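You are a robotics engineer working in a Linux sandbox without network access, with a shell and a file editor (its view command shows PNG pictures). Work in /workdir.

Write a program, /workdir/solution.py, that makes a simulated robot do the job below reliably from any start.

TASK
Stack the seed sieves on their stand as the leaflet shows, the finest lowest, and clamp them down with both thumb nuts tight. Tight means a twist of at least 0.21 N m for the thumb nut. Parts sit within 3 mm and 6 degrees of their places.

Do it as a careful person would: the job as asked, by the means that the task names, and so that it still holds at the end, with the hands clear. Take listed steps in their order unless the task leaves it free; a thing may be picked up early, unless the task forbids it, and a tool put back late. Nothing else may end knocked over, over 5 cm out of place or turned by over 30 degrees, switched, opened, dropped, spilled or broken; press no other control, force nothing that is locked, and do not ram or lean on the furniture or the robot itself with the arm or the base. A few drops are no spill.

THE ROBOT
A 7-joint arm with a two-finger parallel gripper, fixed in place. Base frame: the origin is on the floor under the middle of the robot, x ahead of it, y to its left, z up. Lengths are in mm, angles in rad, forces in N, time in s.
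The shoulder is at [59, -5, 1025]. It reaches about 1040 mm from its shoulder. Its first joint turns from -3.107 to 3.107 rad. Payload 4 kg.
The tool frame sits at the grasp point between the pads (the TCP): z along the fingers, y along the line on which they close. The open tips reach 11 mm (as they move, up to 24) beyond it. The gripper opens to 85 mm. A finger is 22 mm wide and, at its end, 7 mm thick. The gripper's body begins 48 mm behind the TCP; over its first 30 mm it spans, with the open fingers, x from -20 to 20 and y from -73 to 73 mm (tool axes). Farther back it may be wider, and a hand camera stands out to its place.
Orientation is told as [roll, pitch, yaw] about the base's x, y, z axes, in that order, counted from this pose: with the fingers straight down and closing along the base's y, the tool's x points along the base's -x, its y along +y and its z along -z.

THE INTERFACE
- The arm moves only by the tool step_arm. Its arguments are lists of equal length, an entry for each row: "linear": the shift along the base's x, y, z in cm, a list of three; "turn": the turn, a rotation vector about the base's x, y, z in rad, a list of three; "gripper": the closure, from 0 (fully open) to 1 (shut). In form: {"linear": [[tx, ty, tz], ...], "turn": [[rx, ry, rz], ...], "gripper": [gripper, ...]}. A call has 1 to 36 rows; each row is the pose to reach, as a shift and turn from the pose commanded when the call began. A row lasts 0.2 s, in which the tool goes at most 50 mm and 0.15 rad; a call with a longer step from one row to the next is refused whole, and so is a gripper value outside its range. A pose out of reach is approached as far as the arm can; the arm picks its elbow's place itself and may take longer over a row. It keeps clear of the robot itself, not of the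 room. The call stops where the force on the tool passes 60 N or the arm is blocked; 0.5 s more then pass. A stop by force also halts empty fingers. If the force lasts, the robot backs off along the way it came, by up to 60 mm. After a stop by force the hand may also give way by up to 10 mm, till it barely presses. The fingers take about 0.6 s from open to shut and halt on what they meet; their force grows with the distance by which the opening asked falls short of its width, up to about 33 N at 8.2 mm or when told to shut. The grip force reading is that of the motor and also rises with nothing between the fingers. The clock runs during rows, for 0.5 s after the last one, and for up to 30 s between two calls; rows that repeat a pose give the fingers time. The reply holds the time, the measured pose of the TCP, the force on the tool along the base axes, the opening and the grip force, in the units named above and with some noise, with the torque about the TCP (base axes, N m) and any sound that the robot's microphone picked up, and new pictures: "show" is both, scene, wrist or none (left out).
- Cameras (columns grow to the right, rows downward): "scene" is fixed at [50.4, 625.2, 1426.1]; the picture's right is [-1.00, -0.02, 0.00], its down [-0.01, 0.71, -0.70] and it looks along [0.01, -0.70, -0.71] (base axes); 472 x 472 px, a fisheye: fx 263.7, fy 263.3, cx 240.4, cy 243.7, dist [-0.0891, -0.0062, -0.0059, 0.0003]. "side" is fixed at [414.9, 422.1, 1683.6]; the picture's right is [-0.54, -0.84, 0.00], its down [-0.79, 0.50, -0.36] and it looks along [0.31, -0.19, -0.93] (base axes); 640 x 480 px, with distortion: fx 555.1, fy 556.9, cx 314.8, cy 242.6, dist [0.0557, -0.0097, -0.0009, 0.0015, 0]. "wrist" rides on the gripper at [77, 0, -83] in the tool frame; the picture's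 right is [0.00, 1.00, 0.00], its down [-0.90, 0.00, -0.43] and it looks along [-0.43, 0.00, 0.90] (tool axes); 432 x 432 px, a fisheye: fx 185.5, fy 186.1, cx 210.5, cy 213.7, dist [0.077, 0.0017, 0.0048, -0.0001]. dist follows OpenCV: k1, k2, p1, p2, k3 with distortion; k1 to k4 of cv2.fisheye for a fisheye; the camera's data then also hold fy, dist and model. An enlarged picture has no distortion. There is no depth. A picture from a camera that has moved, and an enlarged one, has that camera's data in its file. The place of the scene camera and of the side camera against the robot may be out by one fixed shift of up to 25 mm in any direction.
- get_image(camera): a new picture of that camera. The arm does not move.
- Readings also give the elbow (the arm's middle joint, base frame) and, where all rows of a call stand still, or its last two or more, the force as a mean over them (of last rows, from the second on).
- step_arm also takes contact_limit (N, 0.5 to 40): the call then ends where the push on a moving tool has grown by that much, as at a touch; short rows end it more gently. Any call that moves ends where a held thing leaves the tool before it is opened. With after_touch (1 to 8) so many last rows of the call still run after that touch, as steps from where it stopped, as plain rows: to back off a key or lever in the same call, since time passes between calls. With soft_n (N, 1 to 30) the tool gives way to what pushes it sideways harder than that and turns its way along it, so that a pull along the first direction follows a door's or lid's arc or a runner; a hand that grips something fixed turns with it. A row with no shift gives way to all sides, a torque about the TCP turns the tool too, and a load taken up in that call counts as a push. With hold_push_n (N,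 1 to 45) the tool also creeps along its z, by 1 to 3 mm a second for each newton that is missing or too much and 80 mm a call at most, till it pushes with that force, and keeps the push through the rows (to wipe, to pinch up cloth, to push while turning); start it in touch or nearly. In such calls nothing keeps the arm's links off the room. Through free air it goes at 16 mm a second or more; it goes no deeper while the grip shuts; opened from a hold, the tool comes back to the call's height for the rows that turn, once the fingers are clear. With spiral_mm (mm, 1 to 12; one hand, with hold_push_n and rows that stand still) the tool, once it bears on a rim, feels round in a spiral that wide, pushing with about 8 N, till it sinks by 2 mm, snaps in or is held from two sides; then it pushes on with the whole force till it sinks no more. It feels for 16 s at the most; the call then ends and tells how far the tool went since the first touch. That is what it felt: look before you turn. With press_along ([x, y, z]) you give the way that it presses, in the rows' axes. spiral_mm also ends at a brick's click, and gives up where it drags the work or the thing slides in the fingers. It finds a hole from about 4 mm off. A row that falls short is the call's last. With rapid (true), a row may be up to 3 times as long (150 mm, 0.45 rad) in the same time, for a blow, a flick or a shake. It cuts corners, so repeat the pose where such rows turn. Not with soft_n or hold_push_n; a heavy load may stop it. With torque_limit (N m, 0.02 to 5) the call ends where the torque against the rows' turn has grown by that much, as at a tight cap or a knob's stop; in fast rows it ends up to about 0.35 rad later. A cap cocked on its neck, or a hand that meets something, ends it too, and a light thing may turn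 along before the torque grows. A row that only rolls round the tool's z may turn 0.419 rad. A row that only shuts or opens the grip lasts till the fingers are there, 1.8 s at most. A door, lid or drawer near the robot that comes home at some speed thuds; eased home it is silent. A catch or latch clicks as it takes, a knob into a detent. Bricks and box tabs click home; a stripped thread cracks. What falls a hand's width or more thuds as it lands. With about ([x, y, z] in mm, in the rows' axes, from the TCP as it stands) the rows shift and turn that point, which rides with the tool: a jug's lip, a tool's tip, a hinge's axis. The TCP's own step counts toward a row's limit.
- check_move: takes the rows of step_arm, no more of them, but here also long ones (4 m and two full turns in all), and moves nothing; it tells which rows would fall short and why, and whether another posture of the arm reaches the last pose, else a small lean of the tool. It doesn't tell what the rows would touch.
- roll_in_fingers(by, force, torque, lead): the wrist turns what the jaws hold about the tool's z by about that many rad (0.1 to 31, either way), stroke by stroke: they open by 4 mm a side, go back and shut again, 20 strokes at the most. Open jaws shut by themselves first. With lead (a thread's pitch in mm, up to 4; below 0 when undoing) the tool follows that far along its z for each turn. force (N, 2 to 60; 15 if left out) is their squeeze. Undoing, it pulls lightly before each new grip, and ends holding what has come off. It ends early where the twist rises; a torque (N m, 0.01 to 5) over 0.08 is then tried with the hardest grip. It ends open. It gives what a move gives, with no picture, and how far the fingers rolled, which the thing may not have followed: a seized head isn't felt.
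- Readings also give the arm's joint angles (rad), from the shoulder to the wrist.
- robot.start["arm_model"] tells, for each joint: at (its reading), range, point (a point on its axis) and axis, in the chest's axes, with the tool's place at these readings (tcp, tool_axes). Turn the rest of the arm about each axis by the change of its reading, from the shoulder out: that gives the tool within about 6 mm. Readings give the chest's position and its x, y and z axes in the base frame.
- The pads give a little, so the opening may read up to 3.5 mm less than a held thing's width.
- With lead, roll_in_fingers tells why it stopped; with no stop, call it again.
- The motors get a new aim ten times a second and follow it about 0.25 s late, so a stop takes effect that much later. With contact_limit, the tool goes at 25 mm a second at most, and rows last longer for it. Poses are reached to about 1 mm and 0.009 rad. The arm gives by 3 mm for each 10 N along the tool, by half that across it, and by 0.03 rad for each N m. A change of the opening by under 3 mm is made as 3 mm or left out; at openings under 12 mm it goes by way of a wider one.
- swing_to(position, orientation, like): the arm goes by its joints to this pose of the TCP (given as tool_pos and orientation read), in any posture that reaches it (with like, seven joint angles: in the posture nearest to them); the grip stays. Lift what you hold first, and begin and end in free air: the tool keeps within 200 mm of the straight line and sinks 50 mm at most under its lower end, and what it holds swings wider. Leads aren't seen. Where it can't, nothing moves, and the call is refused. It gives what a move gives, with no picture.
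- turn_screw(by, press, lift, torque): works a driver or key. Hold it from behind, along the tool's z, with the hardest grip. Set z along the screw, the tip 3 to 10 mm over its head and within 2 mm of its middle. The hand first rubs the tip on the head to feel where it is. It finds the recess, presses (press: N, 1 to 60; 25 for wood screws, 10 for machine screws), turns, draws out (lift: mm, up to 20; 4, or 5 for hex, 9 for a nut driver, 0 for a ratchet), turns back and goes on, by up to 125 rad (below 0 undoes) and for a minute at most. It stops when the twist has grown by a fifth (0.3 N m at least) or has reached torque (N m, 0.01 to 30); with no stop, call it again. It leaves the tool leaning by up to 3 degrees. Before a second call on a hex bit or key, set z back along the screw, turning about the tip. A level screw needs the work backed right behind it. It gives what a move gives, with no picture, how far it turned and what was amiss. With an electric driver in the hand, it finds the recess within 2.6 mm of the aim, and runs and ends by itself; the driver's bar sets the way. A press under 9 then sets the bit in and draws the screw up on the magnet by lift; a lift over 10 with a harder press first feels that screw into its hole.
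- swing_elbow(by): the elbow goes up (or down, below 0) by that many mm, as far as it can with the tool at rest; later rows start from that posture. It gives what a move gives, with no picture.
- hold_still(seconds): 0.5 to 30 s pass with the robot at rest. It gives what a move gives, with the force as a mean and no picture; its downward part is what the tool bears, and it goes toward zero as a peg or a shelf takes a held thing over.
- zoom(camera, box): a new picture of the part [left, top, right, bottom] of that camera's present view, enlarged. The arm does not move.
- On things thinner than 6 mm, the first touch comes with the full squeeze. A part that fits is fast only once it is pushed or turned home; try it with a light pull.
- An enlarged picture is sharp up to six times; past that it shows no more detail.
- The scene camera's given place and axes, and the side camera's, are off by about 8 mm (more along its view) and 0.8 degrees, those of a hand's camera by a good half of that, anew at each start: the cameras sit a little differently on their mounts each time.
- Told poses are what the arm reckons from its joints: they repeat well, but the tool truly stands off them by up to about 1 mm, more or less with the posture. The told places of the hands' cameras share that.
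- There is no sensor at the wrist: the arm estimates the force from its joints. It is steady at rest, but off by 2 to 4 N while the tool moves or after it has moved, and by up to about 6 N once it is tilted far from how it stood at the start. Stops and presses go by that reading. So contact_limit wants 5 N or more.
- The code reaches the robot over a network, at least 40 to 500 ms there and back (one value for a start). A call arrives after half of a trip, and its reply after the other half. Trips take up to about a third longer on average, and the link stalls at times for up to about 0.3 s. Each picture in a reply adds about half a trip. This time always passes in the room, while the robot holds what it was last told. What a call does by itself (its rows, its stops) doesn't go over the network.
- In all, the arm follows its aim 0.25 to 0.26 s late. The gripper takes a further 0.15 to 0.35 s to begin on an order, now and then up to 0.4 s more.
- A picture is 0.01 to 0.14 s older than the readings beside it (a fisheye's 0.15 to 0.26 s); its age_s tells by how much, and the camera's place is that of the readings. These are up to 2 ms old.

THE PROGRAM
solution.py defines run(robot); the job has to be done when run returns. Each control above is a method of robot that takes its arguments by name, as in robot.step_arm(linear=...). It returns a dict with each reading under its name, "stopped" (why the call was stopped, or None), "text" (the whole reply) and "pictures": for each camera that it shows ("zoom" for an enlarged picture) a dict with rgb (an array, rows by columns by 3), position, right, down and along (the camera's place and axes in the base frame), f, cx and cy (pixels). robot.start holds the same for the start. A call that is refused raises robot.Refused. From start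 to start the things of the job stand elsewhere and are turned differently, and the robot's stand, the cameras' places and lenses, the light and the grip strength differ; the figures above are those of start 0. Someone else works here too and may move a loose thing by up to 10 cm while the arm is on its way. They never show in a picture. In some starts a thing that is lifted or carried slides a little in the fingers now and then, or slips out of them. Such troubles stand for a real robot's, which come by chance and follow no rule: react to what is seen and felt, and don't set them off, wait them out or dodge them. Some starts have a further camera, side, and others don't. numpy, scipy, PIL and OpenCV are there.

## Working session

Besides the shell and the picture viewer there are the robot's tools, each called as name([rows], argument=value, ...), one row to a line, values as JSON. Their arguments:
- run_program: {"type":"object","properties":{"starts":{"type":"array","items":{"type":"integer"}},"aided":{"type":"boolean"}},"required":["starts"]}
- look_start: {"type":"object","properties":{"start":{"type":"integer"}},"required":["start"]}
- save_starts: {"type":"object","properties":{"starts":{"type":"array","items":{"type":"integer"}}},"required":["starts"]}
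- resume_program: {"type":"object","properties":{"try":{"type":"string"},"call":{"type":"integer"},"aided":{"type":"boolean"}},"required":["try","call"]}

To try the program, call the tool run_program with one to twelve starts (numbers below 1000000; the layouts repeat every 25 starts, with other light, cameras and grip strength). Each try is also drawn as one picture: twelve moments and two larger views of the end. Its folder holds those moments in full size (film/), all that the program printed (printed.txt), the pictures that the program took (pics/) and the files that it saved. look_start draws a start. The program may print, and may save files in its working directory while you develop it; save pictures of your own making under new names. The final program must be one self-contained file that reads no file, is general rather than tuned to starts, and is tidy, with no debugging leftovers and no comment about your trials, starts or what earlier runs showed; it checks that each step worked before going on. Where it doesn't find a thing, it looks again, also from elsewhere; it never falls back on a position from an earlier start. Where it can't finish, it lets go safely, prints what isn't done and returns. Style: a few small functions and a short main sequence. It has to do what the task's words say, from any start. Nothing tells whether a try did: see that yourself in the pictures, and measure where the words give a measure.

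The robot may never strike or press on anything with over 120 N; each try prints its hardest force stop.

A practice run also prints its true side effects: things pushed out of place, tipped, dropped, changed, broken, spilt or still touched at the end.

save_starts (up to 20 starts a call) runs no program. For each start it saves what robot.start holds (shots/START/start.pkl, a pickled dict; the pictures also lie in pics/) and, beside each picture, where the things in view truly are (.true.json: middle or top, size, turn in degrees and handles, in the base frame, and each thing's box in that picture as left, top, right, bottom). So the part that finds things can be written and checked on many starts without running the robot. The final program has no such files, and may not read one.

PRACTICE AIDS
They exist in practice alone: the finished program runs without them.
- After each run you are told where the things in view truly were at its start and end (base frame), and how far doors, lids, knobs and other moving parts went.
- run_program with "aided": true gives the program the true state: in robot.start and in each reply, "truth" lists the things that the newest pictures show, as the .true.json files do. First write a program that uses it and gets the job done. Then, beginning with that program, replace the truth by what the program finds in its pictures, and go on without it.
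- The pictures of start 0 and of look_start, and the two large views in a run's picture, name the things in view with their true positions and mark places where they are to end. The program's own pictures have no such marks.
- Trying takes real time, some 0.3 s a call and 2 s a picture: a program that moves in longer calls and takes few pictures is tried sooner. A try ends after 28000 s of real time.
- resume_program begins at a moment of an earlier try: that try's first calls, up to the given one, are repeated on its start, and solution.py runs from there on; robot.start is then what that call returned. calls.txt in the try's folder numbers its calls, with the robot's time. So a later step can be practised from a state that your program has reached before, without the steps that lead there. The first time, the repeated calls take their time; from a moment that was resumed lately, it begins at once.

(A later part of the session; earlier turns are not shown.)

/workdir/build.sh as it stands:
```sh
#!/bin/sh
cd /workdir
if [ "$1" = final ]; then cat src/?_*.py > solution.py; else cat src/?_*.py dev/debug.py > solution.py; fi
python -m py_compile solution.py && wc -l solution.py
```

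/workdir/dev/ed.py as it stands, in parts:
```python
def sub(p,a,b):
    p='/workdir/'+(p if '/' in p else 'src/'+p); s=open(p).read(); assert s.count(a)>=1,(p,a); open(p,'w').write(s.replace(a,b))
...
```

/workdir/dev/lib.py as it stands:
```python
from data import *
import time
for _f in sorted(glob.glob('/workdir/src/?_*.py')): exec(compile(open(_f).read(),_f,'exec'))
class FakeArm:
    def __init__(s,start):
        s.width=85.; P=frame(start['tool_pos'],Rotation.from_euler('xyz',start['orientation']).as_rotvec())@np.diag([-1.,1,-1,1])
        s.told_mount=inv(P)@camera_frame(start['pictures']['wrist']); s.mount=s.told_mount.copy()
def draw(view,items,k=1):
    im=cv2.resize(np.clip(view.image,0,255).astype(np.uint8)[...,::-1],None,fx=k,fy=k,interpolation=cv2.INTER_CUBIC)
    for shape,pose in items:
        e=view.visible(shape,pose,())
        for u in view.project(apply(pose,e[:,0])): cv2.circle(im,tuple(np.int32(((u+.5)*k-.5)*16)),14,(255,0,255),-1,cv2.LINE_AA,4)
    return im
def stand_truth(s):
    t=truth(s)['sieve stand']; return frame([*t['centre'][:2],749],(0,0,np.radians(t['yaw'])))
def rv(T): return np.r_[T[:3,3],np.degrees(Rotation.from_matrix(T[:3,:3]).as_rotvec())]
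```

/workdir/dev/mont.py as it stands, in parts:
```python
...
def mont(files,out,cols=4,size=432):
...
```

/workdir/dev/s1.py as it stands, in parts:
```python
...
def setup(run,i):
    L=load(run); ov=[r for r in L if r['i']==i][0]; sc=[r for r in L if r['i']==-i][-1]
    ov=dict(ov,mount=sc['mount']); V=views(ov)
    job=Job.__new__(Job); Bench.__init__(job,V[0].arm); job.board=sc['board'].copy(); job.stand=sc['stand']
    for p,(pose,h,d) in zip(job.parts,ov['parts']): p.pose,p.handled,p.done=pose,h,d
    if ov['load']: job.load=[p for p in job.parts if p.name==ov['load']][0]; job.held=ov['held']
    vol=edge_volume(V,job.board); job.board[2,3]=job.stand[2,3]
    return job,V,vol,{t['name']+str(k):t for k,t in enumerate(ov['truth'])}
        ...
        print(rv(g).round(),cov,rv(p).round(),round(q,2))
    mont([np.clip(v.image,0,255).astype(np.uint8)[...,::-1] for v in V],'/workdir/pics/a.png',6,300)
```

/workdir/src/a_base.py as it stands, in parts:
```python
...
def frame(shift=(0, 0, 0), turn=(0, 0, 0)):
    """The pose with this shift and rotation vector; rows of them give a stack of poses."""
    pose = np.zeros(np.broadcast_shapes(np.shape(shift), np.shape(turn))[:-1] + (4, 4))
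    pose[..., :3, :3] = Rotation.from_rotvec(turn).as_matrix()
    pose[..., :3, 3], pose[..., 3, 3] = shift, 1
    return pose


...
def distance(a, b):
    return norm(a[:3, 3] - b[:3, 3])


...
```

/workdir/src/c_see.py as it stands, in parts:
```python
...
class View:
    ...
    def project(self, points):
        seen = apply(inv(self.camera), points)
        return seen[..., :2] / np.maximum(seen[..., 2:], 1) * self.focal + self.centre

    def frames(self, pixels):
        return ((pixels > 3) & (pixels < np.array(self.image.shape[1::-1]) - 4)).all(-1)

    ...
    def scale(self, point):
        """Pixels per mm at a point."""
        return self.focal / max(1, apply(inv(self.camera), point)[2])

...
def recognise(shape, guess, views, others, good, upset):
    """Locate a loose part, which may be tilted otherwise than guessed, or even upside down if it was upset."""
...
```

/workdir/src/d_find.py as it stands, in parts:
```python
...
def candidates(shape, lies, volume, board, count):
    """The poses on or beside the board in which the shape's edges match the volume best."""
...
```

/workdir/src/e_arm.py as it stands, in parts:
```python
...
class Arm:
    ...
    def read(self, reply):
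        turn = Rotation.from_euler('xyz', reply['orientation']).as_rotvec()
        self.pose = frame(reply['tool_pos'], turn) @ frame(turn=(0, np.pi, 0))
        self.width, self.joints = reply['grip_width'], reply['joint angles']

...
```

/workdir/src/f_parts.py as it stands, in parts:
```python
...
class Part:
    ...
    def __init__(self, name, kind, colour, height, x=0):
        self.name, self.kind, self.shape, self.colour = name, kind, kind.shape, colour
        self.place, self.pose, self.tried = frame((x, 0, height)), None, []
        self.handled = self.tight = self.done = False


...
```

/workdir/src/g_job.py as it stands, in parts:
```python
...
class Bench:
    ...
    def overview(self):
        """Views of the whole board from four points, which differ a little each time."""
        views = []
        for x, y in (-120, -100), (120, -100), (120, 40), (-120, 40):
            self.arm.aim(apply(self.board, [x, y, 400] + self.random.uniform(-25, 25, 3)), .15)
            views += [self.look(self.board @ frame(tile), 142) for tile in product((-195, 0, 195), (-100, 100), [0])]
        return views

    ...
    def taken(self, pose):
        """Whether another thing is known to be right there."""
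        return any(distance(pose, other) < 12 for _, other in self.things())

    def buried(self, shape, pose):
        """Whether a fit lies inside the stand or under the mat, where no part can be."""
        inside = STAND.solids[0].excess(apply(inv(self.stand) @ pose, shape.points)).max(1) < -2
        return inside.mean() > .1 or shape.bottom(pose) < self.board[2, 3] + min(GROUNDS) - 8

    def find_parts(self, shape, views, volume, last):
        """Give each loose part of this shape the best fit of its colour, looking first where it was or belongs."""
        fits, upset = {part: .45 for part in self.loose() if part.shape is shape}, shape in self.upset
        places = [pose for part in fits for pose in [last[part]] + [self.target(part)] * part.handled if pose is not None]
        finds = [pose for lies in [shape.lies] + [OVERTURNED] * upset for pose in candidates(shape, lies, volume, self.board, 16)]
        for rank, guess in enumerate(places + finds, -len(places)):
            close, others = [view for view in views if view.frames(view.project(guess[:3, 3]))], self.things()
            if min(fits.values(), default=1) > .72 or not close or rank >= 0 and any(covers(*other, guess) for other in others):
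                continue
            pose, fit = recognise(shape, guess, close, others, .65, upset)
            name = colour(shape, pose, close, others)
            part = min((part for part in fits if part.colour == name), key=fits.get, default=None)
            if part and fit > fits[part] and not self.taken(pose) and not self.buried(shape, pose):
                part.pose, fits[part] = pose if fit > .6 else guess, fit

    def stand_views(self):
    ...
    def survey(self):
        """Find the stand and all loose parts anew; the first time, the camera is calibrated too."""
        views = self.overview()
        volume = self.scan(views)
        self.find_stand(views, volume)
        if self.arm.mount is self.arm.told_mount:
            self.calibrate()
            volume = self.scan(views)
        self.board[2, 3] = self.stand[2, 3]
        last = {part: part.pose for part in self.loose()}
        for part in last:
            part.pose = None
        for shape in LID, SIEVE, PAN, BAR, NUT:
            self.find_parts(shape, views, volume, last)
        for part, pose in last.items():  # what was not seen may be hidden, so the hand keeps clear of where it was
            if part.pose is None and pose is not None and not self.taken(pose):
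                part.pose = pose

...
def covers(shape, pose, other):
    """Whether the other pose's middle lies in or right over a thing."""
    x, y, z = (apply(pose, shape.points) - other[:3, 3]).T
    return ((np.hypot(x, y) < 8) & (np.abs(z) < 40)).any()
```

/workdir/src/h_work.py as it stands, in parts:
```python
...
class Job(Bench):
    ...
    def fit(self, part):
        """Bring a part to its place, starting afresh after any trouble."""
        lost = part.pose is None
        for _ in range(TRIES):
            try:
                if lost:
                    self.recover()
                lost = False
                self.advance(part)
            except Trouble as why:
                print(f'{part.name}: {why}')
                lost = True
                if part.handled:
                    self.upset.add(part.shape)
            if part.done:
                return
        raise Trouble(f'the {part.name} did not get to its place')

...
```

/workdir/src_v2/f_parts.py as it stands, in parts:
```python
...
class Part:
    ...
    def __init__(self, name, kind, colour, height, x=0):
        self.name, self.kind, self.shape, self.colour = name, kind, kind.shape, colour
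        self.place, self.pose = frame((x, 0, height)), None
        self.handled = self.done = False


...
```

resume_program(try="025_start223", call=354, aided=true)

```text
start 223: the program ran to its end; ended at 1152 s after 321 calls; force stops 0; side effects: none; picture: runs/028_start223/film.png
truly, at the start (base frame, mm): sieve stand middle [629.0, 190.0, 842.0], turned -90.0 degrees; catch pan middle [527.0, 239.0, 764.0], turned -15.0 degrees; blue sieve middle [648.0, -33.0, 764.0], turned 1.0 degrees; green sieve middle [545.0, 415.0, 764.0], turned -23.0 degrees; yellow sieve middle [554.0, 55.0, 764.0], turned -90.0 degrees; red sieve middle [684.0, 335.0, 764.0], turned -90.0 degrees; sieve lid middle [677.0, 65.0, 761.0], turned 85.0 degrees; clamp bar middle [762.0, 167.0, 764.0], turned 29.0 degrees; thumb nut middle [486.0, 337.0, 757.0], turned 122.0 degrees; thumb nut middle [536.0, -12.0, 757.0], turned 176.0 degrees; clear tube middle [726.0, -225.0, 806.0], turned -90.0 degrees; walnut peg middle [748.0, -285.0, 790.0], turned -90.0 degrees; clear tube middle [786.0, -225.0, 806.0], turned -90.0 degrees
truly, at the end (base frame, mm): sieve stand middle [630.0, 190.0, 842.0], turned -90.0 degrees; catch pan middle [629.0, 191.0, 780.0], turned -2.0 degrees; blue sieve middle [629.0, 191.0, 804.0], turned 53.0 degrees; green sieve middle [629.0, 192.0, 828.0], turned -19.0 degrees; yellow sieve middle [629.0, 191.0, 852.0], turned -52.0 degrees; red sieve middle [628.0, 192.0, 876.0], turned -80.0 degrees; sieve lid middle [628.0, 191.0, 897.0], turned 129.0 degrees; clamp bar middle [629.0, 191.0, 916.0], turned 90.0 degrees; thumb nut middle [630.0, 246.0, 930.0], turned 91.0 degrees; thumb nut middle [536.0, -12.0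, 757.0], turned 175.0 degrees; sieve board middle [639.0, 190.0, 750.0], turned -90.0 degrees; sieve leaflet middle [999.0, 214.0, 873.0], turned -92.0 degrees; fleece middle [830.0, 576.0, 757.0], its own corners [[878.0, 479.0, 741.0], [927.0, 583.0, 742.0], [759.0, 627.0, 741.0], [716.0, 515.0, 741.0]], 28% lying open
start 93.0
0.015 held twist -0.029 width 27.2 27.2 force 21.3 nut 93.0
0.03 held twist 0.012 width 27.2 27.2 force 21.4 nut 93.0
0.05 held twist 0.067 width 27.2 27.2 force 20.4 nut 93.0
0.07 held twist 0.069 width 27.2 27.2 force 20.9 nut 92.0
0.09 held twist 0.088 width 27.2 27.2 force 20.9 nut 92.0
0.12 held twist 0.114 width 27.2 27.2 force 20.8 nut 91.0
0.16 held twist 0.117 width 27.5 27.5 force 20.6 nut 91.0
0.22 held twist 0.081 width 27.5 27.5 force 21.0 nut 91.0
```

```bash
cd /workdir && grep "roll_in" runs/025_start220/log.txt | cut -c1-120 | head -4; cat > solution.py <<'E'
import numpy as np
def run(robot):
    z=[[0,0,0]]
    def yaw():
        T=robot.get_image(camera='wrist')['truth']
        return [t['yaw'] for t in T if t['name']=='thumb nut' and t['centre'][2]>900],[t['yaw'] for t in T if t['name'] in('sieve stand','clamp bar')]
    r=robot.roll_in_fingers(by=7.0,force=15,lead=1.25); print('pre',r['stopped'],r.get('fingers rolled'),yaw())
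    for i in range(16):
        r=robot.roll_in_fingers(by=.1,force=15,torque=.04,lead=1.25); print('.04',r['stopped'],r.get('fingers rolled'),yaw())
        if r['stopped']: break
    for t in (.06,.08,.1,.13,.16,.19,.22,.25,.28,.31,.34,.38,.42,.46,.5,.55):
        c=r['clock']; r=robot.roll_in_fingers(by=.3,force=60,torque=t,lead=1.25); print(t,(r['stopped'] or '')[20:],r.get('fingers rolled'),round(r['clock']-c,1),yaw())
E
```

```text
[354   677]     roll_in_fingers   16.581 [441.8, 0.1, 954.0] F [0.0, 1.5, -0.6] w 41.2
[355   736]     roll_in_fingers   12.566 [442.1, 0.3, 952.1] F [-1.1, 0.3, -0.3] w 41.2
[356   789]     roll_in_fingers the twist at the wrist rose to the torque asked for  8.308 [442.0, 0.8, 950.2] F [-0.7, 
[357   802]     roll_in_fingers the twist at the wrist rose to the torque asked for  0.035 [441.8, 0.0, 950.4] F [0.9, 1
```

resume_program(try="025_start220", call=355, aided=true)

```text
start 220: the program ran to its end; ended at 1060 s after 62 calls; force stops 0; side effects: none; picture: runs/029_start220/film.png
truly, at the start (base frame, mm): sieve stand middle [495.0, 18.0, 842.0], turned -161.0 degrees; catch pan middle [570.0, 160.0, 764.0], turned 170.0 degrees; blue sieve middle [507.0, -184.0, 764.0], turned 101.0 degrees; green sieve middle [487.0, 295.0, 764.0], turned 124.0 degrees; yellow sieve middle [517.0, -95.0, 764.0], turned -90.0 degrees; red sieve middle [662.0, 175.0, 764.0], turned -60.0 degrees; sieve lid middle [652.0, -65.0, 761.0], turned -51.0 degrees; clamp bar middle [753.0, -13.0, 755.0], turned -76.0 degrees; thumb nut middle [689.0, 250.0, 757.0], turned -113.0 degrees; thumb nut middle [587.0, -166.0, 757.0], turned -131.0 degrees; sieve board middle [602.0, 40.0, 750.0], turned -90.0 degrees
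truly, at the end (base frame, mm): sieve stand middle [495.0, 19.0, 842.0], turned -162.0 degrees; catch pan middle [495.0, 19.0, 780.0], turned 126.0 degrees; blue sieve middle [496.0, 19.0, 804.0], turned 98.0 degrees; green sieve middle [495.0, 19.0, 828.0], turned 73.0 degrees; yellow sieve middle [495.0, 18.0, 852.0], turned -62.0 degrees; red sieve middle [495.0, 19.0, 876.0], turned -80.0 degrees; sieve lid middle [495.0, 19.0, 897.0], turned -36.0 degrees; clamp bar middle [496.0, 19.0, 916.0], turned 18.0 degrees; thumb nut middle [441.0, 1.0, 930.0], turned -145.0 degrees; thumb nut middle [587.0, -166.0, 757.0], turned -131.0 degrees; sieve board middle [602.0, 40.0, 750.0], turned -90.0 degrees
pre None 6.999 ([-46.0], [-161.0, 19.0])
.04 None 0.105 ([-52.0], [-161.0, 19.0])
.04 None 0.105 ([-58.0], [-161.0, 19.0])
.04 None 0.105 ([-63.0], [-161.0, 19.0])
.04 None 0.105 ([-69.0], [-161.0, 19.0])
.04 None 0.105 ([-75.0], [-161.0, 19.0])
.04 None 0.105 ([-80.0], [-161.0, 19.0])
.04 None 0.105 ([-86.0], [-161.0, 19.0])
.04 None 0.105 ([-92.0], [-161.0, 19.0])
.04 None 0.105 ([-97.0], [-161.0, 19.0])
.04 None 0.105 ([-103.0], [-161.0, 19.0])
.04 None 0.105 ([-109.0], [-161.0, 19.0])
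.04 None 0.105 ([-115.0], [-161.0, 19.0])
.04 None 0.105 ([-121.0], [-161.0, 19.0])
.04 the twist at the wrist rose to the torque asked for 0.0 ([-124.0], [-161.0, 19.0])
0.06 st rose to the torque asked for 0.035 13.1 ([-128.0], [-161.0, 19.0])
0.08 st rose to the torque asked for 0.017 12.7 ([-129.0], [-161.0, 19.0])
0.1 st rose to the torque asked for 0.017 13.0 ([-130.0], [-161.0, 19.0])
0.13 st rose to the torque asked for 0.017 12.8 ([-131.0], [-161.0, 19.0])
0.16 st rose to the torque asked for 0.017 13.1 ([-133.0], [-161.0, 19.0])
0.19 st rose to the torque asked for 0.017 12.7 ([-133.0], [-161.0, 19.0])
0.22 st rose to the torque asked for 0.017 13.4 ([-135.0], [-161.0, 19.0])
0.25 st rose to the torque asked for 0.017 13.1 ([-137.0], [-161.0, 19.0])
0.28 st rose to the torque asked for 0.017 13.1 ([-139.0], [-161.0, 19.0])
0.31 st rose to the torque asked for 0.017 13.1 ([-140.0], [-161.0, 19.0])
0.34 st rose to the torque asked for 0.017 13.2 ([-142.0], [-161.0, 19.0])
0.38 st rose to the torque asked for 0.017 13.5 ([-144.0], [-161.0, 19.0])
0.42 st rose to the torque asked for 0.017 12.8 ([-144.0], [-161.0, 19.0])
0.46 st rose to the torque asked for 0.0 13.1 ([-144.0], [-161.0, 19.0])
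0.5  0.297 6.2 ([-145.0], [-161.0, 19.0])
0.55 st rose to the torque asked for 0.017 13.7 ([-145.0], [-162.0, 18.0])
```

```bash
cd /workdir && cat > solution.py <<'E'
import numpy as np
def run(robot):
    z=[[0,0,0]]
    def yaw():
        T=robot.get_image(camera='wrist')['truth']
        return [t['yaw'] for t in T if t['name']=='thumb nut' and t['centre'][2]>900],[t['yaw'] for t in T if t['name'] in('sieve stand',)]
    r=robot.roll_in_fingers(by=5.9,force=15,lead=1.25); print('pre',r['stopped'],r.get('fingers rolled'),yaw())
    for i in range(16):
        r=robot.roll_in_fingers(by=.1,force=15,torque=.04,lead=1.25); print('.04',bool(r['stopped']),r.get('fingers rolled'),yaw())
        if r['stopped']: break
    for t in (.22,.22,.22,.22,.22,.22,.33,.33):
        c=r['clock']; r=robot.roll_in_fingers(by=.6,force=60,torque=t,lead=1.25); print(t,bool(r['stopped']),r.get('fingers rolled'),round(r['clock']-c,1),yaw())
    for step,n in ((.05,6),(.1,6),(.2,3),(.2,3),(.4,2),(.4,2),(.4,2)):
        robot.step_arm(linear=z*5,turn=z*5,gripper=[1]*5)
        r=robot.step_arm(linear=z*n,turn=[[0,0,-step*i] for i in range(1,n+1)],gripper=[1]*n)
        robot.step_arm(linear=z*5,turn=z*5,gripper=[.5]*5)
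        robot.step_arm(linear=z*n,turn=[[0,0,step*i] for i in range(1,n+1)],gripper=[.5]*n)
        print('fast',step,n,r['stopped'],r['grip_width'],r['joint angles'][6],yaw())
E
```

```text
(no output)
```

resume_program(try="025_start223", call=352, aided=true)

```text
start 223: the program ran to its end; ended at 950 s after 61 calls; force stops 0; side effects: none; picture: runs/030_start223/film.png
truly, at the start (base frame, mm): sieve stand middle [629.0, 190.0, 842.0], turned -90.0 degrees; catch pan middle [527.0, 239.0, 764.0], turned -15.0 degrees; blue sieve middle [648.0, -33.0, 764.0], turned 1.0 degrees; green sieve middle [545.0, 415.0, 764.0], turned -23.0 degrees; yellow sieve middle [554.0, 55.0, 764.0], turned -90.0 degrees; red sieve middle [684.0, 335.0, 764.0], turned -90.0 degrees; sieve lid middle [677.0, 65.0, 761.0], turned 85.0 degrees; clamp bar middle [762.0, 167.0, 764.0], turned 29.0 degrees; thumb nut middle [486.0, 337.0, 757.0], turned 122.0 degrees; thumb nut middle [536.0, -12.0, 757.0], turned 176.0 degrees; clear tube middle [726.0, -225.0, 806.0], turned -90.0 degrees; walnut peg middle [748.0, -285.0, 790.0], turned -90.0 degrees; clear tube middle [786.0, -225.0, 806.0], turned -90.0 degrees
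truly, at the end (base frame, mm): sieve stand middle [629.0, 191.0, 842.0], turned -90.0 degrees; catch pan middle [629.0, 191.0, 780.0], turned -1.0 degrees; blue sieve middle [629.0, 192.0, 804.0], turned 53.0 degrees; green sieve middle [629.0, 192.0, 828.0], turned -19.0 degrees; yellow sieve middle [629.0, 192.0, 852.0], turned -52.0 degrees; red sieve middle [628.0, 192.0, 876.0], turned -80.0 degrees; sieve lid middle [628.0, 192.0, 897.0], turned 130.0 degrees; clamp bar middle [629.0, 192.0, 916.0], turned 90.0 degrees; thumb nut middle [629.0, 247.0, 930.0], turned 93.0 degrees; thumb nut middle [536.0, -12.0, 757.0], turned 176.0 degrees; sieve board middle [639.0, 190.0, 750.0], turned -90.0 degrees; sieve leaflet middle [999.0, 214.0, 873.0], turned -92.0 degrees; fleece middle [830.0, 576.0, 757.0], its own corners [[878.0, 479.0, 741.0], [927.0, 583.0, 742.0], [759.0, 627.0, 741.0], [716.0, 515.0, 741.0]], 28% lying open
pre None 5.899 ([130.0], [-90.0])
.04 False 0.105 ([124.0], [-90.0])
.04 False 0.105 ([119.0], [-90.0])
.04 False 0.105 ([113.0], [-90.0])
.04 True 0.0 ([108.0], [-90.0])
0.22 True 0.175 21.4 ([95.0], [-90.0])
0.22 True 0.017 13.1 ([94.0], [-90.0])
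0.22 True 0.017 13.0 ([94.0], [-90.0])
0.22 True 0.017 13.0 ([94.0], [-90.0])
0.22 True 0.0 13.6 ([94.0], [-90.0])
0.22 False 0.593 15.0 ([94.0], [-90.0])
0.33 False 0.593 15.2 ([93.0], [-90.0])
0.33 False 0.593 15.2 ([93.0], [-90.0])
fast 0.05 6 None 27.5 -2.124 ([93.0], [-90.0])
fast 0.1 6 None 27.5 -2.402 ([93.0], [-90.0])
fast 0.2 3 None 27.5 -2.403 ([93.0], [-90.0])
fast 0.2 3 None 27.5 -2.414 ([93.0], [-90.0])
fast 0.4 2 None 27.2 -2.426 ([93.0], [-90.0])
fast 0.4 2 None 27.2 -2.424 ([93.0], [-90.0])
fast 0.4 2 None 27.2 -2.429 ([93.0], [-90.0])
```

```bash
cd /workdir && ./build.sh final && cd dev && export OMP_NUM_THREADS=1 OPENBLAS_NUM_THREADS=1; cat > s4.py <<'E'
# margins of the first survey: true fits against the best false one
from s1 import *
import os
from multiprocessing import Pool
def one(d):
    job,V,vol,T=setup(os.path.basename(d),1); T=list(T.values()); out=d[-12:]
    global recognise
    rec=recognise; got=[]
    def spy(shape,*a):
        r=rec(shape,*a); got.append((shape,*r)); return r
    import lib; lib.recognise=spy
    for sh in LID,SIEVE,PAN,BAR,NUT: job.find_parts(sh,V,vol,{p:None for p in job.parts})
    lib.recognise=rec
    key={LID:'lid',SIEVE:'sieve',PAN:'pan',BAR:'bar',NUT:'nut'}
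    for sh,k in key.items():
        C=[t['centre'] for t in T if t['name'].endswith(k) and 'centre' in t]
        tr=[max([q for s,p,q in got if s is sh and norm(p[:3,3]-c)<8],default=0) for c in C]
        fa=max([q for s,p,q in got if s is sh and min([norm(p[:3,3]-c) for c in C],default=99)>=8],default=0)
        ok=all(p.pose is not None and min([norm(p.pose[:3,3]-c) for c in C],default=0)<8 for p in job.parts if p.shape is sh)
        out+=f" | {k} {min(tr,default=9):.2f}/{fa:.2f}{'' if ok else ' WRONG'}"
    print(out,flush=True)
if __name__=='__main__':
    cv2.setNumThreads(1)
    Pool(2).map(one,sorted(sum([glob.glob('/workdir/runs/'+a) for a in sys.argv[1:]],[])),1)
E
timeout 1700 python s4.py '024_*' '025_*' > s4.out 2>&1; cat s4.out
```

```text
1181 solution.py
Still running in the background as job /tmp/bash_jobs.1000/e331b0ce3035 (pid 7891).
```

```bash
cd /workdir && cat dev/s4.out; python -m pyflakes solution.py 2>&1 | head; awk '{ if (length($0)>120) n++; if (length($0)>130) m++ } END {print n, m}' solution.py
```

```text
024_start205 | lid 0.90/0.00 | sieve 0.86/0.00 | pan 0.92/0.00 | bar 0.88/0.00 | nut 0.87/0.00
024_start213 | lid 0.82/0.00 | sieve 0.71/0.71 | pan 0.75/0.00 | bar 0.92/0.28 | nut 0.92/0.00
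024_start214 | lid 0.88/0.00 | sieve 0.86/0.00 | pan 0.86/0.00 | bar 0.92/0.00 | nut 0.93/0.00
024_start215 | lid 0.92/0.00 | sieve 0.79/0.00 | pan 0.92/0.00 | bar 0.91/0.31 | nut 0.47/0.00
024_start216 | lid 0.86/0.00 | sieve 0.81/0.89 | pan 0.91/0.00 | bar 0.91/0.26 | nut 0.89/0.00
024_start218 | lid 0.90/0.00 | sieve 0.78/0.00 | pan 0.91/0.00 | bar 0.89/0.00 | nut 0.82/0.00
024_start219 | lid 0.91/0.00 | sieve 0.86/0.00 | pan 0.92/0.00 | bar 0.90/0.00 | nut 0.94/0.00
024_start204 | lid 0.61/0.59 | sieve 0.65/0.65 | pan 0.68/0.36 | bar 0.55/0.41 | nut 0.63/0.00
024_start220 | lid 0.90/0.00 | sieve 0.82/0.00 | pan 0.83/0.00 | bar 0.84/0.00 | nut 0.90/0.00
024_start223 | lid 0.85/0.00 | sieve 0.79/0.00 | pan 0.97/0.00 | bar 0.90/0.00 | nut 0.92/0.00
024_start221 | lid 0.88/0.00 | sieve 0.86/0.00 | pan 0.88/0.00 | bar 0.90/0.20 | nut 0.94/0.00
025_start220 | lid 0.89/0.00 | sieve 0.76/0.00 | pan 0.87/0.00 | bar 0.87/0.00 | nut 0.92/0.00
024_start224 | lid 0.86/0.00 | sieve 0.89/0.00 | pan 0.89/0.00 | bar 0.88/0.00 | nut 0.75/0.00
025_start223 | lid 0.90/0.00 | sieve 0.83/0.00 | pan 0.97/0.00 | bar 0.90/0.00 | nut 0.92/0.00
025_start226 | lid 0.89/0.00 | sieve 0.87/0.00 | pan 0.88/0.00 | bar 0.82/0.00 | nut 0.88/0.00
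025_start228 | lid 0.91/0.00 | sieve 0.74/0.00 | pan 0.90/0.00 | bar 0.91/0.00 | nut 0.88/0.00
025_start231 | lid 0.89/0.00 | sieve 0.68/0.91 | pan 0.92/0.00 | bar 0.89/0.00 | nut 0.88/0.00
025_start232 | lid 0.90/0.00 | sieve 0.80/0.00 | pan 0.94/0.00 | bar 0.89/0.00 | nut 0.82/0.00
025_start227 | lid 0.82/0.00 | sieve 0.73/0.00 | pan 0.74/0.00 | bar 0.70/0.31 | nut 0.80/0.00
025_start235 | lid 0.88/0.00 | sieve 0.77/0.00 | pan 0.73/0.00 | bar 0.79/0.00 | nut 0.71/0.32
025_start236 | lid 0.90/0.00 | sieve 0.87/0.00 | pan 0.92/0.00 | bar 0.82/0.00 | nut 0.91/0.00
025_start237 | lid 0.89/0.00 | sieve 0.91/0.00 | pan 0.95/0.00 | bar 0.00/0.52 WRONG | nut 0.87/0.00
025_start234 | lid 0.78/0.00 | sieve 0.71/0.73 | pan 0.71/0.30 | bar 0.66/0.31 | nut 0.76/0.00
025_start242 | lid 0.84/0.00 | sieve 0.66/0.83 | pan 0.87/0.00 | bar 0.87/0.00 | nut 0.91/0.00
python3.13: No module named pyflakes
41 7
```

```bash
cd /workdir/dev && export OMP_NUM_THREADS=1 OPENBLAS_NUM_THREADS=1; cat > s5.py <<'E'
from s1 import *
import lib
ims=[]
for run,sh,n in (('024_start204',LID,6),('025_start237',BAR,5),('024_start215',NUT,4)):
    job,V,vol,T=setup(run,1); T=[t for t in T.values() if 'centre' in t]
    print(run,[(t['name'],t['centre'],t.get('yaw'),t.get('tilt')) for t in T if t['name'].endswith({LID:'lid',BAR:'bar',NUT:'nut'}[sh])])
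    for k,g in enumerate(candidates(sh,sh.lies,vol,job.board,n)):
        close=[v for v in V if v.frames(v.project(g[:3,3]))]
        if covers(STAND,job.stand,g) or not close: continue
        p,q=recognise(sh,g,close,[(STAND,job.stand)],.65,False)
        t=min(T,key=lambda t:norm(p[:3,3]-t['centre']))
        print('  ',k,rv(g).round(),rv(p).round(),round(q,2),t['name'],round(norm(p[:3,3]-t['centre'])))
        if q>.44 and len(ims)<18:
            for v in close[:2]:
                im=draw(v,[(sh,p)],3); c=(v.project(p[:3,3])*3).astype(int); r=int((sh.size+12)*v.scale(p[:3,3])*3)
                im=np.pad(im,((r,r),(r,r),(0,0)))[c[1]:c[1]+2*r,c[0]:c[0]+2*r].copy(); im=cv2.resize(im,(300,300)); cv2.putText(im,f'{run[-3:]} {q:.2f}',(3,18),0,.6,(0,255,255),2); ims.append(im)
mont(ims,'/workdir/pics/a.png',6,280)
E
python s5.py; grep -m1 survey ../runs/025_start237/log.txt | cut -c200-400; grep "BAR" ../runs/025_start237/log.txt | head -2 | cut -c1-170
```

```text
024_start204 [('sieve lid', [531.0, 240.0, 761.0], 11.0, 0)]
   0 [530. 240. 762.   0.   0. -89.] [530. 239. 761.  -2.   2. -90.] 0.61 sieve lid 2
   1 [494.  98. 779. -14.  13. -89.] [490.  97. 779.   8.  -3. -90.] 0.49 green sieve 15
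   2 [717. 313. 779.   0. -19. -89.] [715. 303. 773.  35.  24. -91.] 0.59 red sieve 12
   3 [564.  -3. 761. -13. -14. -89.] [565.  -1. 766. -21. -23. -87.] 0.51 yellow sieve 7
   4 [725. -58. 779.  14. -13. -89.] [ 724.  -51.  774.  -11.  -52. -104.] 0.42 blue sieve 13
   5 [484. 370. 754.   0.   0. -89.] [485. 374. 754.  53.  10. -79.] 0.33 thumb nut 6
025_start237 [('clamp bar', [821.0, 51.0, 762.0], 79.0, 39)]
   0 [815.  58. 753.  75.  60.  60.] [812.  54. 762. -81. -66.  58.] 0.52 clamp bar 9
   1 [915. -50. 771.  71.  66.  66.] [941. -74. 759.  -5.   7.  76.] 0.35 clamp bar 173
   2 [819.  83. 761.  75.  60.  60.] [822.  51. 755.   0.  -0.  79.] 0.42 clamp bar 7
   3 [542. 128. 761.  69. -69. -69.] [530. 134. 762.  65. -62. -75.] 0.23 green sieve 55
   4 [ 910. -103.  771.   73.   63.   63.] [ 916.  -99.  768.  -60. -123.   19.] 0.19 clamp bar 178
024_start215 [('thumb nut', [453.0, -538.0, 755.0], -84.0, 48), ('thumb nut', [13.0, -597.0, 757.0], 131.0, 0)]
   0 [  12. -598.  758.   -0.   -0. -135.] [  13. -598.  758.    1.   -0. -135.] 0.95 thumb nut 1
   1 [ 450. -537.  755.  -39.  -51. -124.] [ 453. -537.  753.   -1.  -50. -118.] 0.47 thumb nut 2
   2 [ 334. -631.  762.    5.   36. -131.] [ 334. -631.  759.    3.   37. -129.] 0.39 clamp bar 58
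   3 [ 152. -640.  768.   -0.   -0. -135.] [ 149. -642.  759.  -36.  -13. -131.] 0.46 sieve lid 4
id', [740.0, -51.0, 762.0]), ('clamp', [815.0, 58.0, 753.0]), ('first', [608.0, -156.0, 758.0]), ('secon', [575.0, 368.0, 755.0])]
[274   520]   fit#44 inspect BAR q 0.88 moved [ -4.4   8.4   7.7 -50.4   0.9   0.1] tilt 39.6 err [ 0.5  0.6 -0.3] true tilt 39 clamp bar
[278   532]   fit#45 pick BAR q 0.97 moved [-0.3 -0.9 -1.2 -1.1  0.1 -0.1] tilt 38.5 err [ 0.4  0.3 -1.7] true tilt 39 clamp bar
```

View /workdir/pics/a.png

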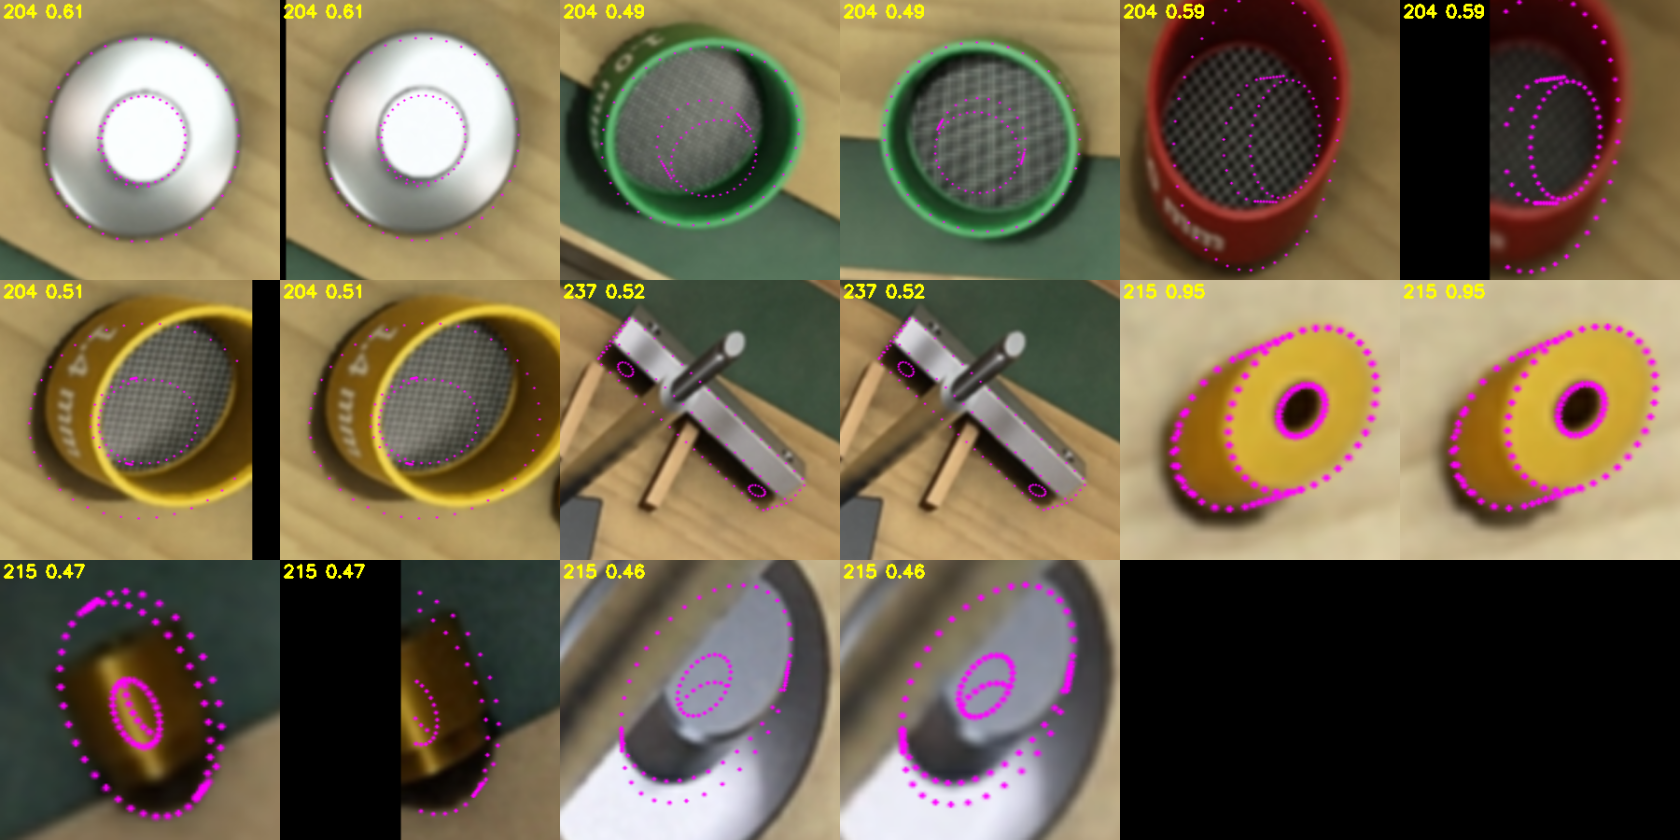

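```bash
cd /workdir && cp -r src src_v3 && cd dev && export OMP_NUM_THREADS=1 OPENBLAS_NUM_THREADS=1; python - <<'E'
from ed import *
sub('g_job.py','for shape in LID, SIEVE, PAN, BAR, NUT:','for shape in SIEVE, LID, PAN, BAR, NUT:')
sub('g_job.py','''        """Views of the whole board from four points, which differ a little each time."""
        views = []
''','''        """Views of the whole board from four points, which differ each time."""
        views, scatter = [], np.array([25, 25, 25] if self.stand is None else [60, 60, 25])
''')
sub('g_job.py','self.random.uniform(-25, 25, 3)','self.random.uniform(-scatter, scatter)')
sub('g_job.py','fits, upset = {part: .45 for part','fits, upset = {part: .4 for part')
sub('g_job.py','''            if part and fit > fits[part] and not self.taken(pose) and not self.buried(shape, pose):
                part.pose, fits[part] = pose if fit > .6 else guess, fit
''','''            if part and not self.taken(pose) and not self.buried(shape, pose):
                worth = fit - .15 * any(distance(pose, other) < 12 for other in part.doubted)
                if worth > fits[part]:
                    part.pose, fits[part] = pose if fit > .6 else guess, worth
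''')
sub('f_parts.py','''        self.place, self.pose, self.tried = frame((x, 0, height)), None, []
''','''        self.place, self.pose = frame((x, 0, height)), None
        self.tried, self.doubted = [], []  # tool poses and poses of its own that have led to trouble
''')
sub('h_work.py','''                if part.handled:
                    self.upset.add(part.shape)
''','''                if part.handled:
                    self.upset.add(part.shape)
                elif part.pose is not None:
                    part.doubted.append(part.pose)
''')
sub('dev/s4.py','for sh in LID,SIEVE,PAN','for sh in SIEVE,LID,PAN'); sub('dev/p1.py','for sh in LID,SIEVE,PAN','for sh in SIEVE,LID,PAN')
E
grep -h "^.*mount" ../runs/024_start20[45]/log.txt ../runs/025_start234/log.txt | cut -c1-120; grep " inspect " ../runs/024_start204/log.txt | cut -c14-150 | head -8
timeout 570 python s4.py 024_start204 024_start213 024_start215 025_start234 025_start235 025_start242
```

```text
[ 57    57] mount [ 0.9  0.1 -0.1  0.4 -0.2 -0. ] stand [629.2 140.1 749.9   0.    0.  -89.5]
[ 57    64] mount [-1.3  7.   5.6 -0.  -0.2  0.7] stand [554.9 115.3 750.3   0.    0.   -0.2]
[ 57    58] mount [-1.2 -2.2 -8.3  0.4  0.6 -0.1] stand [573.4 109.7 749.6   0.    0.  -14.9]
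 fit#2 inspect PAN q 0.74 moved [-0.4  2.4  1.2  0.9  0.9  0.1] tilt 0.5 err [0.1 0.3 1.2] true tilt 0 catch pan
 fit#8 inspect PAN q 0.76 moved [ 0.  -0.4 -1.2  0.6  1.2 -0.1] tilt 1.4 err [-0.5 -0.5 -0.2] true tilt 0 catch pan
 fit#9 inspect SIEVE q 0.76 moved [-0.3 -1.8  0.4 -0.5 -0.7 -0.1] tilt 0.7 err [ 0.9  1.3 -0.7] true tilt 0 blue sieve
 fit#15 inspect SIEVE q 0.73 moved [ 0.1 -0.   0.5  0.3  0.4  0.1] tilt 0.5 err [0.3 0.1 1.3] true tilt 0 blue sieve
 fit#16 inspect SIEVE q 0.78 moved [-1.4  0.4  2.9 -4.7  2.   0.1] tilt 0.8 err [-0.  -0.1  0.3] true tilt 0 green sieve
 fit#22 inspect SIEVE q 0.76 moved [ 0.1 -0.5 -0.6 -0.   1.  -0.4] tilt 1.1 err [ 0.5 -0.9  0.3] true tilt 0 green sieve
 fit#23 inspect SIEVE q 0.77 moved [ 0.5 -1.3  0.2 -4.3 -0.8  0.1] tilt 0.6 err [ 0.1 -0.2 -0.1] true tilt 0 yellow sieve
 fit#29 inspect SIEVE q 0.75 moved [ 0.  -0.4  0.2  0.   0.4  0.1] tilt 0.4 err [0.  0.4 1.1] true tilt 0 yellow sieve
024_start213 | lid 0.82/0.00 | sieve 0.71/0.71 | pan 0.75/0.00 | bar 0.92/0.28 | nut 0.92/0.00
024_start215 | lid 0.92/0.00 | sieve 0.79/0.00 | pan 0.92/0.00 | bar 0.91/0.31 | nut 0.47/0.00
024_start204 | lid 0.61/0.35 | sieve 0.65/0.65 | pan 0.68/0.36 | bar 0.55/0.41 | nut 0.63/0.00
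025_start235 | lid 0.88/0.00 | sieve 0.77/0.00 | pan 0.73/0.00 | bar 0.79/0.00 | nut 0.71/0.32
025_start242 | lid 0.84/0.00 | sieve 0.66/0.83 | pan 0.87/0.00 | bar 0.87/0.00 | nut 0.91/0.00
025_start234 | lid 0.78/0.00 | sieve 0.71/0.73 | pan 0.71/0.30 | bar 0.66/0.31 | nut 0.76/0.00
```

```bash
cd /workdir && ./build.sh final && awk 'length($0)>120 {print FILENAME":"FNR": "$0}' src/?_*.py | sed 's/^src\///' ; python - <<'E'
import ast,re,collections
s=open('/workdir/solution.py').read(); t=ast.parse(s)
words=collections.Counter(re.findall(r'[A-Za-z_]\w*',s))
names=set()
for n in ast.walk(t):
    if isinstance(n,(ast.FunctionDef,ast.ClassDef)): names.add(n.name)
    elif isinstance(n,ast.Name) and isinstance(n.ctx,ast.Store): names.add(n.id)
    elif isinstance(n,ast.Attribute) and isinstance(n.ctx,ast.Store): names.add(n.attr)
    elif isinstance(n,ast.alias): names.add(n.asname or n.name)
print('once:',[n for n in names if words[n]==1])
print('longest:',sorted(((n.end_lineno-n.lineno+1,n.name) for n in ast.walk(t) if isinstance(n,ast.FunctionDef)),reverse=True)[:10])
E
```

```text
1186 solution.py
b_shapes.py:89:     """A thing's solids, the edges that show, the ways it may lie, the doubt of a first find, and where its colour shows."""
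b_shapes.py:96:         self.flip = frame((0, 0, solids[0].low[2] + solids[0].high[2]), (np.pi, 0, 0))  # turns its first solid over in place
b_shapes.py:122:             [rectangle(72, 11.7, z, 20, 6) for z in (-6, 6)] + [circle(5.1, z, 16, x) for x in (-56, 56) for z in (-6, 6)]
b_shapes.py:129:               + [Tube(radii, heights, x) for x in STUDS for radii, heights in (((0, 7), (16, 161)), ((0, 4), (161, 184)))],
b_shapes.py:135: MAT = Shape([Box((-360, 360), (-230, 240), (-9, -8))])  # the mat, the leaflet and the cloth are given in the board's frame
b_shapes.py:150:     return fingers + [Box((-20, 20), (-link, link), (-100, -45)), Tube((0, 37.5), (-170, -100)), Tube((0, 47), (-310, -170)),
c_see.py:3: COLOURS = {'grey': (.34, .33, .32), 'blue': (.19, .31, .5), 'green': (.23, .48, .28), 'yellow': (.5, .37, .13), 'red': (.62, .21, .17)}
c_see.py:28:         self.blockers = [(hand_solids(arm.width)[:-1], self.tool)] + [(shape.solids, self.tool @ held) for shape, held in carried]
c_see.py:157:     return pose @ frame(step[:3], step[3:]), sum(map(extent, hits)) / (sum(extent(normals) for _, normals, _ in matches) + 1e-9)
c_see.py:197:     seen = np.concatenate([sample(view.image, view.project(points)[None])[0][view.sees(points, [(shape, pose), *others])]
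d_find.py:21:     bands = np.concatenate([rectangle(270 + x, 155 + y, 0, 14, 6)[:, 0] for x, y in ((6, 8), (8, 28), (-8, -8), (-30, -30))])
d_find.py:28:         found = sample(greenness, fisheye_pixels(picture, bands @ seen[:, :3, :3].transpose(0, 2, 1) + seen[:, None, :3, 3]))
d_find.py:32:     best = differential_evolution(misfit, [(-1, 1), (-1, 1), (300, 750), (-1, 3.2)], strategy='rand1bin', popsize=100, maxiter=200,
d_find.py:45:         warp = dict(M=lens @ plane * [*CELL[:2], 1], dsize=shape[:2].tolist(), flags=cv2.INTER_LINEAR | cv2.WARP_INVERSE_MAP)
d_find.py:72:                     score -= window[0] * np.float32(np.cos(angle) / len(cells)) + window[1] * np.float32(np.sin(angle) / len(cells))
e_arm.py:13:         self.shoulder = start['chest position'] + np.multiply(start['arm_model']['point'][0], [1, 1, 0]) @ start['chest axes']
e_arm.py:59:         """Go straight to a pose, the wrist turning the way that keeps it in range; gives the reason if it was stopped."""
e_arm.py:65:         path = [tool_frame(start + t * shift, yaw + t * turn, lean + t * (end_lean - lean)) for t in np.linspace(0, 1, rows + 1)]
e_arm.py:68:             stopped = self.do(self.robot.step_arm, linear=((poses - self.pose)[:, :3, 3] / 10).tolist(), turn=turns.tolist(),
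e_arm.py:93:         self.do(self.robot.step_arm, linear=[[0, 0, 0]] * 2, turn=[[0, 0, 0]] * 2, gripper=[1 - self.opening / FULL_OPENING] * 2)
e_arm.py:120:         """An enlarged view of what lies within a radius of a pose, past the (shape, pose in the tool) that it carries."""
f_parts.py:31:     """How a part is handled: it sinks by `entry` into its seat, then stands `proud` of its place; it fits in any of `turns`."""
f_parts.py:63:     sieves = [Part(f'{colour} sieve', SIEVES, colour, 55 + 24 * i) for i, colour in enumerate(('blue', 'green', 'yellow', 'red'))]
f_parts.py:65:     return [Part('catch pan', PANS, 'grey', 31), *sieves, Part('lid', LIDS, None, 148), Part('clamp bar', BARS, None, 167), *nuts]
g_job.py:33:         """Two poses: as far straight over this one as the arm reaches, and where the fingers and their load clear everything."""
g_job.py:94:         places = [pose for part in fits for pose in [last[part]] + [self.target(part)] * part.handled if pose is not None]
g_job.py:95:         finds = [pose for lies in [shape.lies] + [OVERTURNED] * upset for pose in candidates(shape, lies, volume, self.board, 16)]
g_job.py:98:             if min(fits.values(), default=1) > .72 or not close or rank >= 0 and any(covers(*other, guess) for other in others):
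g_job.py:116:         tools += [tool_frame(apply(self.stand, [0, 0, 150]), bearing + turns[0], (lean * np.cos(bearing), lean * np.sin(bearing), 0))
g_job.py:131:             seen = [inv(views[0].camera) @ locate(STAND, self.stand, views, spread * np.array([1, 1, 1, .004, .004, .007]))[0]
h_work.py:17:     return [cloud[norm(cloud[:, :2] - pose[:2, 3], axis=1) < radius + flare * (cloud[:, 2] - pose[2, 3])] for cloud in clouds]
h_work.py:26:         """Points on everything but this part; the cloth's place is only assumed, and is left out where the part lies by it."""
h_work.py:28:         return [apply(pose, shape.points) for shape, pose in self.things(part) + [(shape, self.board) for shape in scenery]]
h_work.py:42:         options = [(cost + 2 * tilt(tool) + 6 * abs(tool[2, 1]) + .3 * arm.twist(tool), tool, *rest) for cost, tool, *rest in options
h_work.py:66:             options = [(part.pose @ turn @ hold.tool, hold) for turn, hold in product(part.kind.turns, part.kind.holds) if hold.width == width]
h_work.py:67:             options = [(hold.cost + 6 * sum(alike(tool, tried) for tried in part.tried), tool, hold) for tool, hold in options]
h_work.py:81:         pose, fit = locate(part.shape, part.pose, [self.look(part.pose, part.shape.size + 15)], (1, 1, 1, .03, .03, .01), self.things(part))
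h_work.py:106:         points = np.concatenate([apply(pose, shape.points) for shape, pose in self.things(part) + [(BOARD, self.board)]])
h_work.py:108:         spots = apply(self.board, list(product(np.linspace(size - 255, 255 - size, 15), np.linspace(size - 140, 60, 7), [0])))
h_work.py:116:         leans = [(0, pitch, 0) for pitch in np.linspace(-.68, .68, 15)] + [(roll, 0, 0) for roll in (-.66, -.3, .3, .66)]
h_work.py:190:             tools = [post @ frame((0, 0, 130), (0, -lean, 0)) @ tool_frame((0, 0, 18), 0) for lean in np.arange(0, .6, .02)]
once: ['run']
longest: [(27, 'calibrate'), (24, 'candidates'), (23, 'pick'), (21, 'draw_stand_near'), (20, 'match_board'), (19, 'polish'), (19, 'fit'), (18, 'search'), (17, 'tighten'), (17, 'survey')]
```

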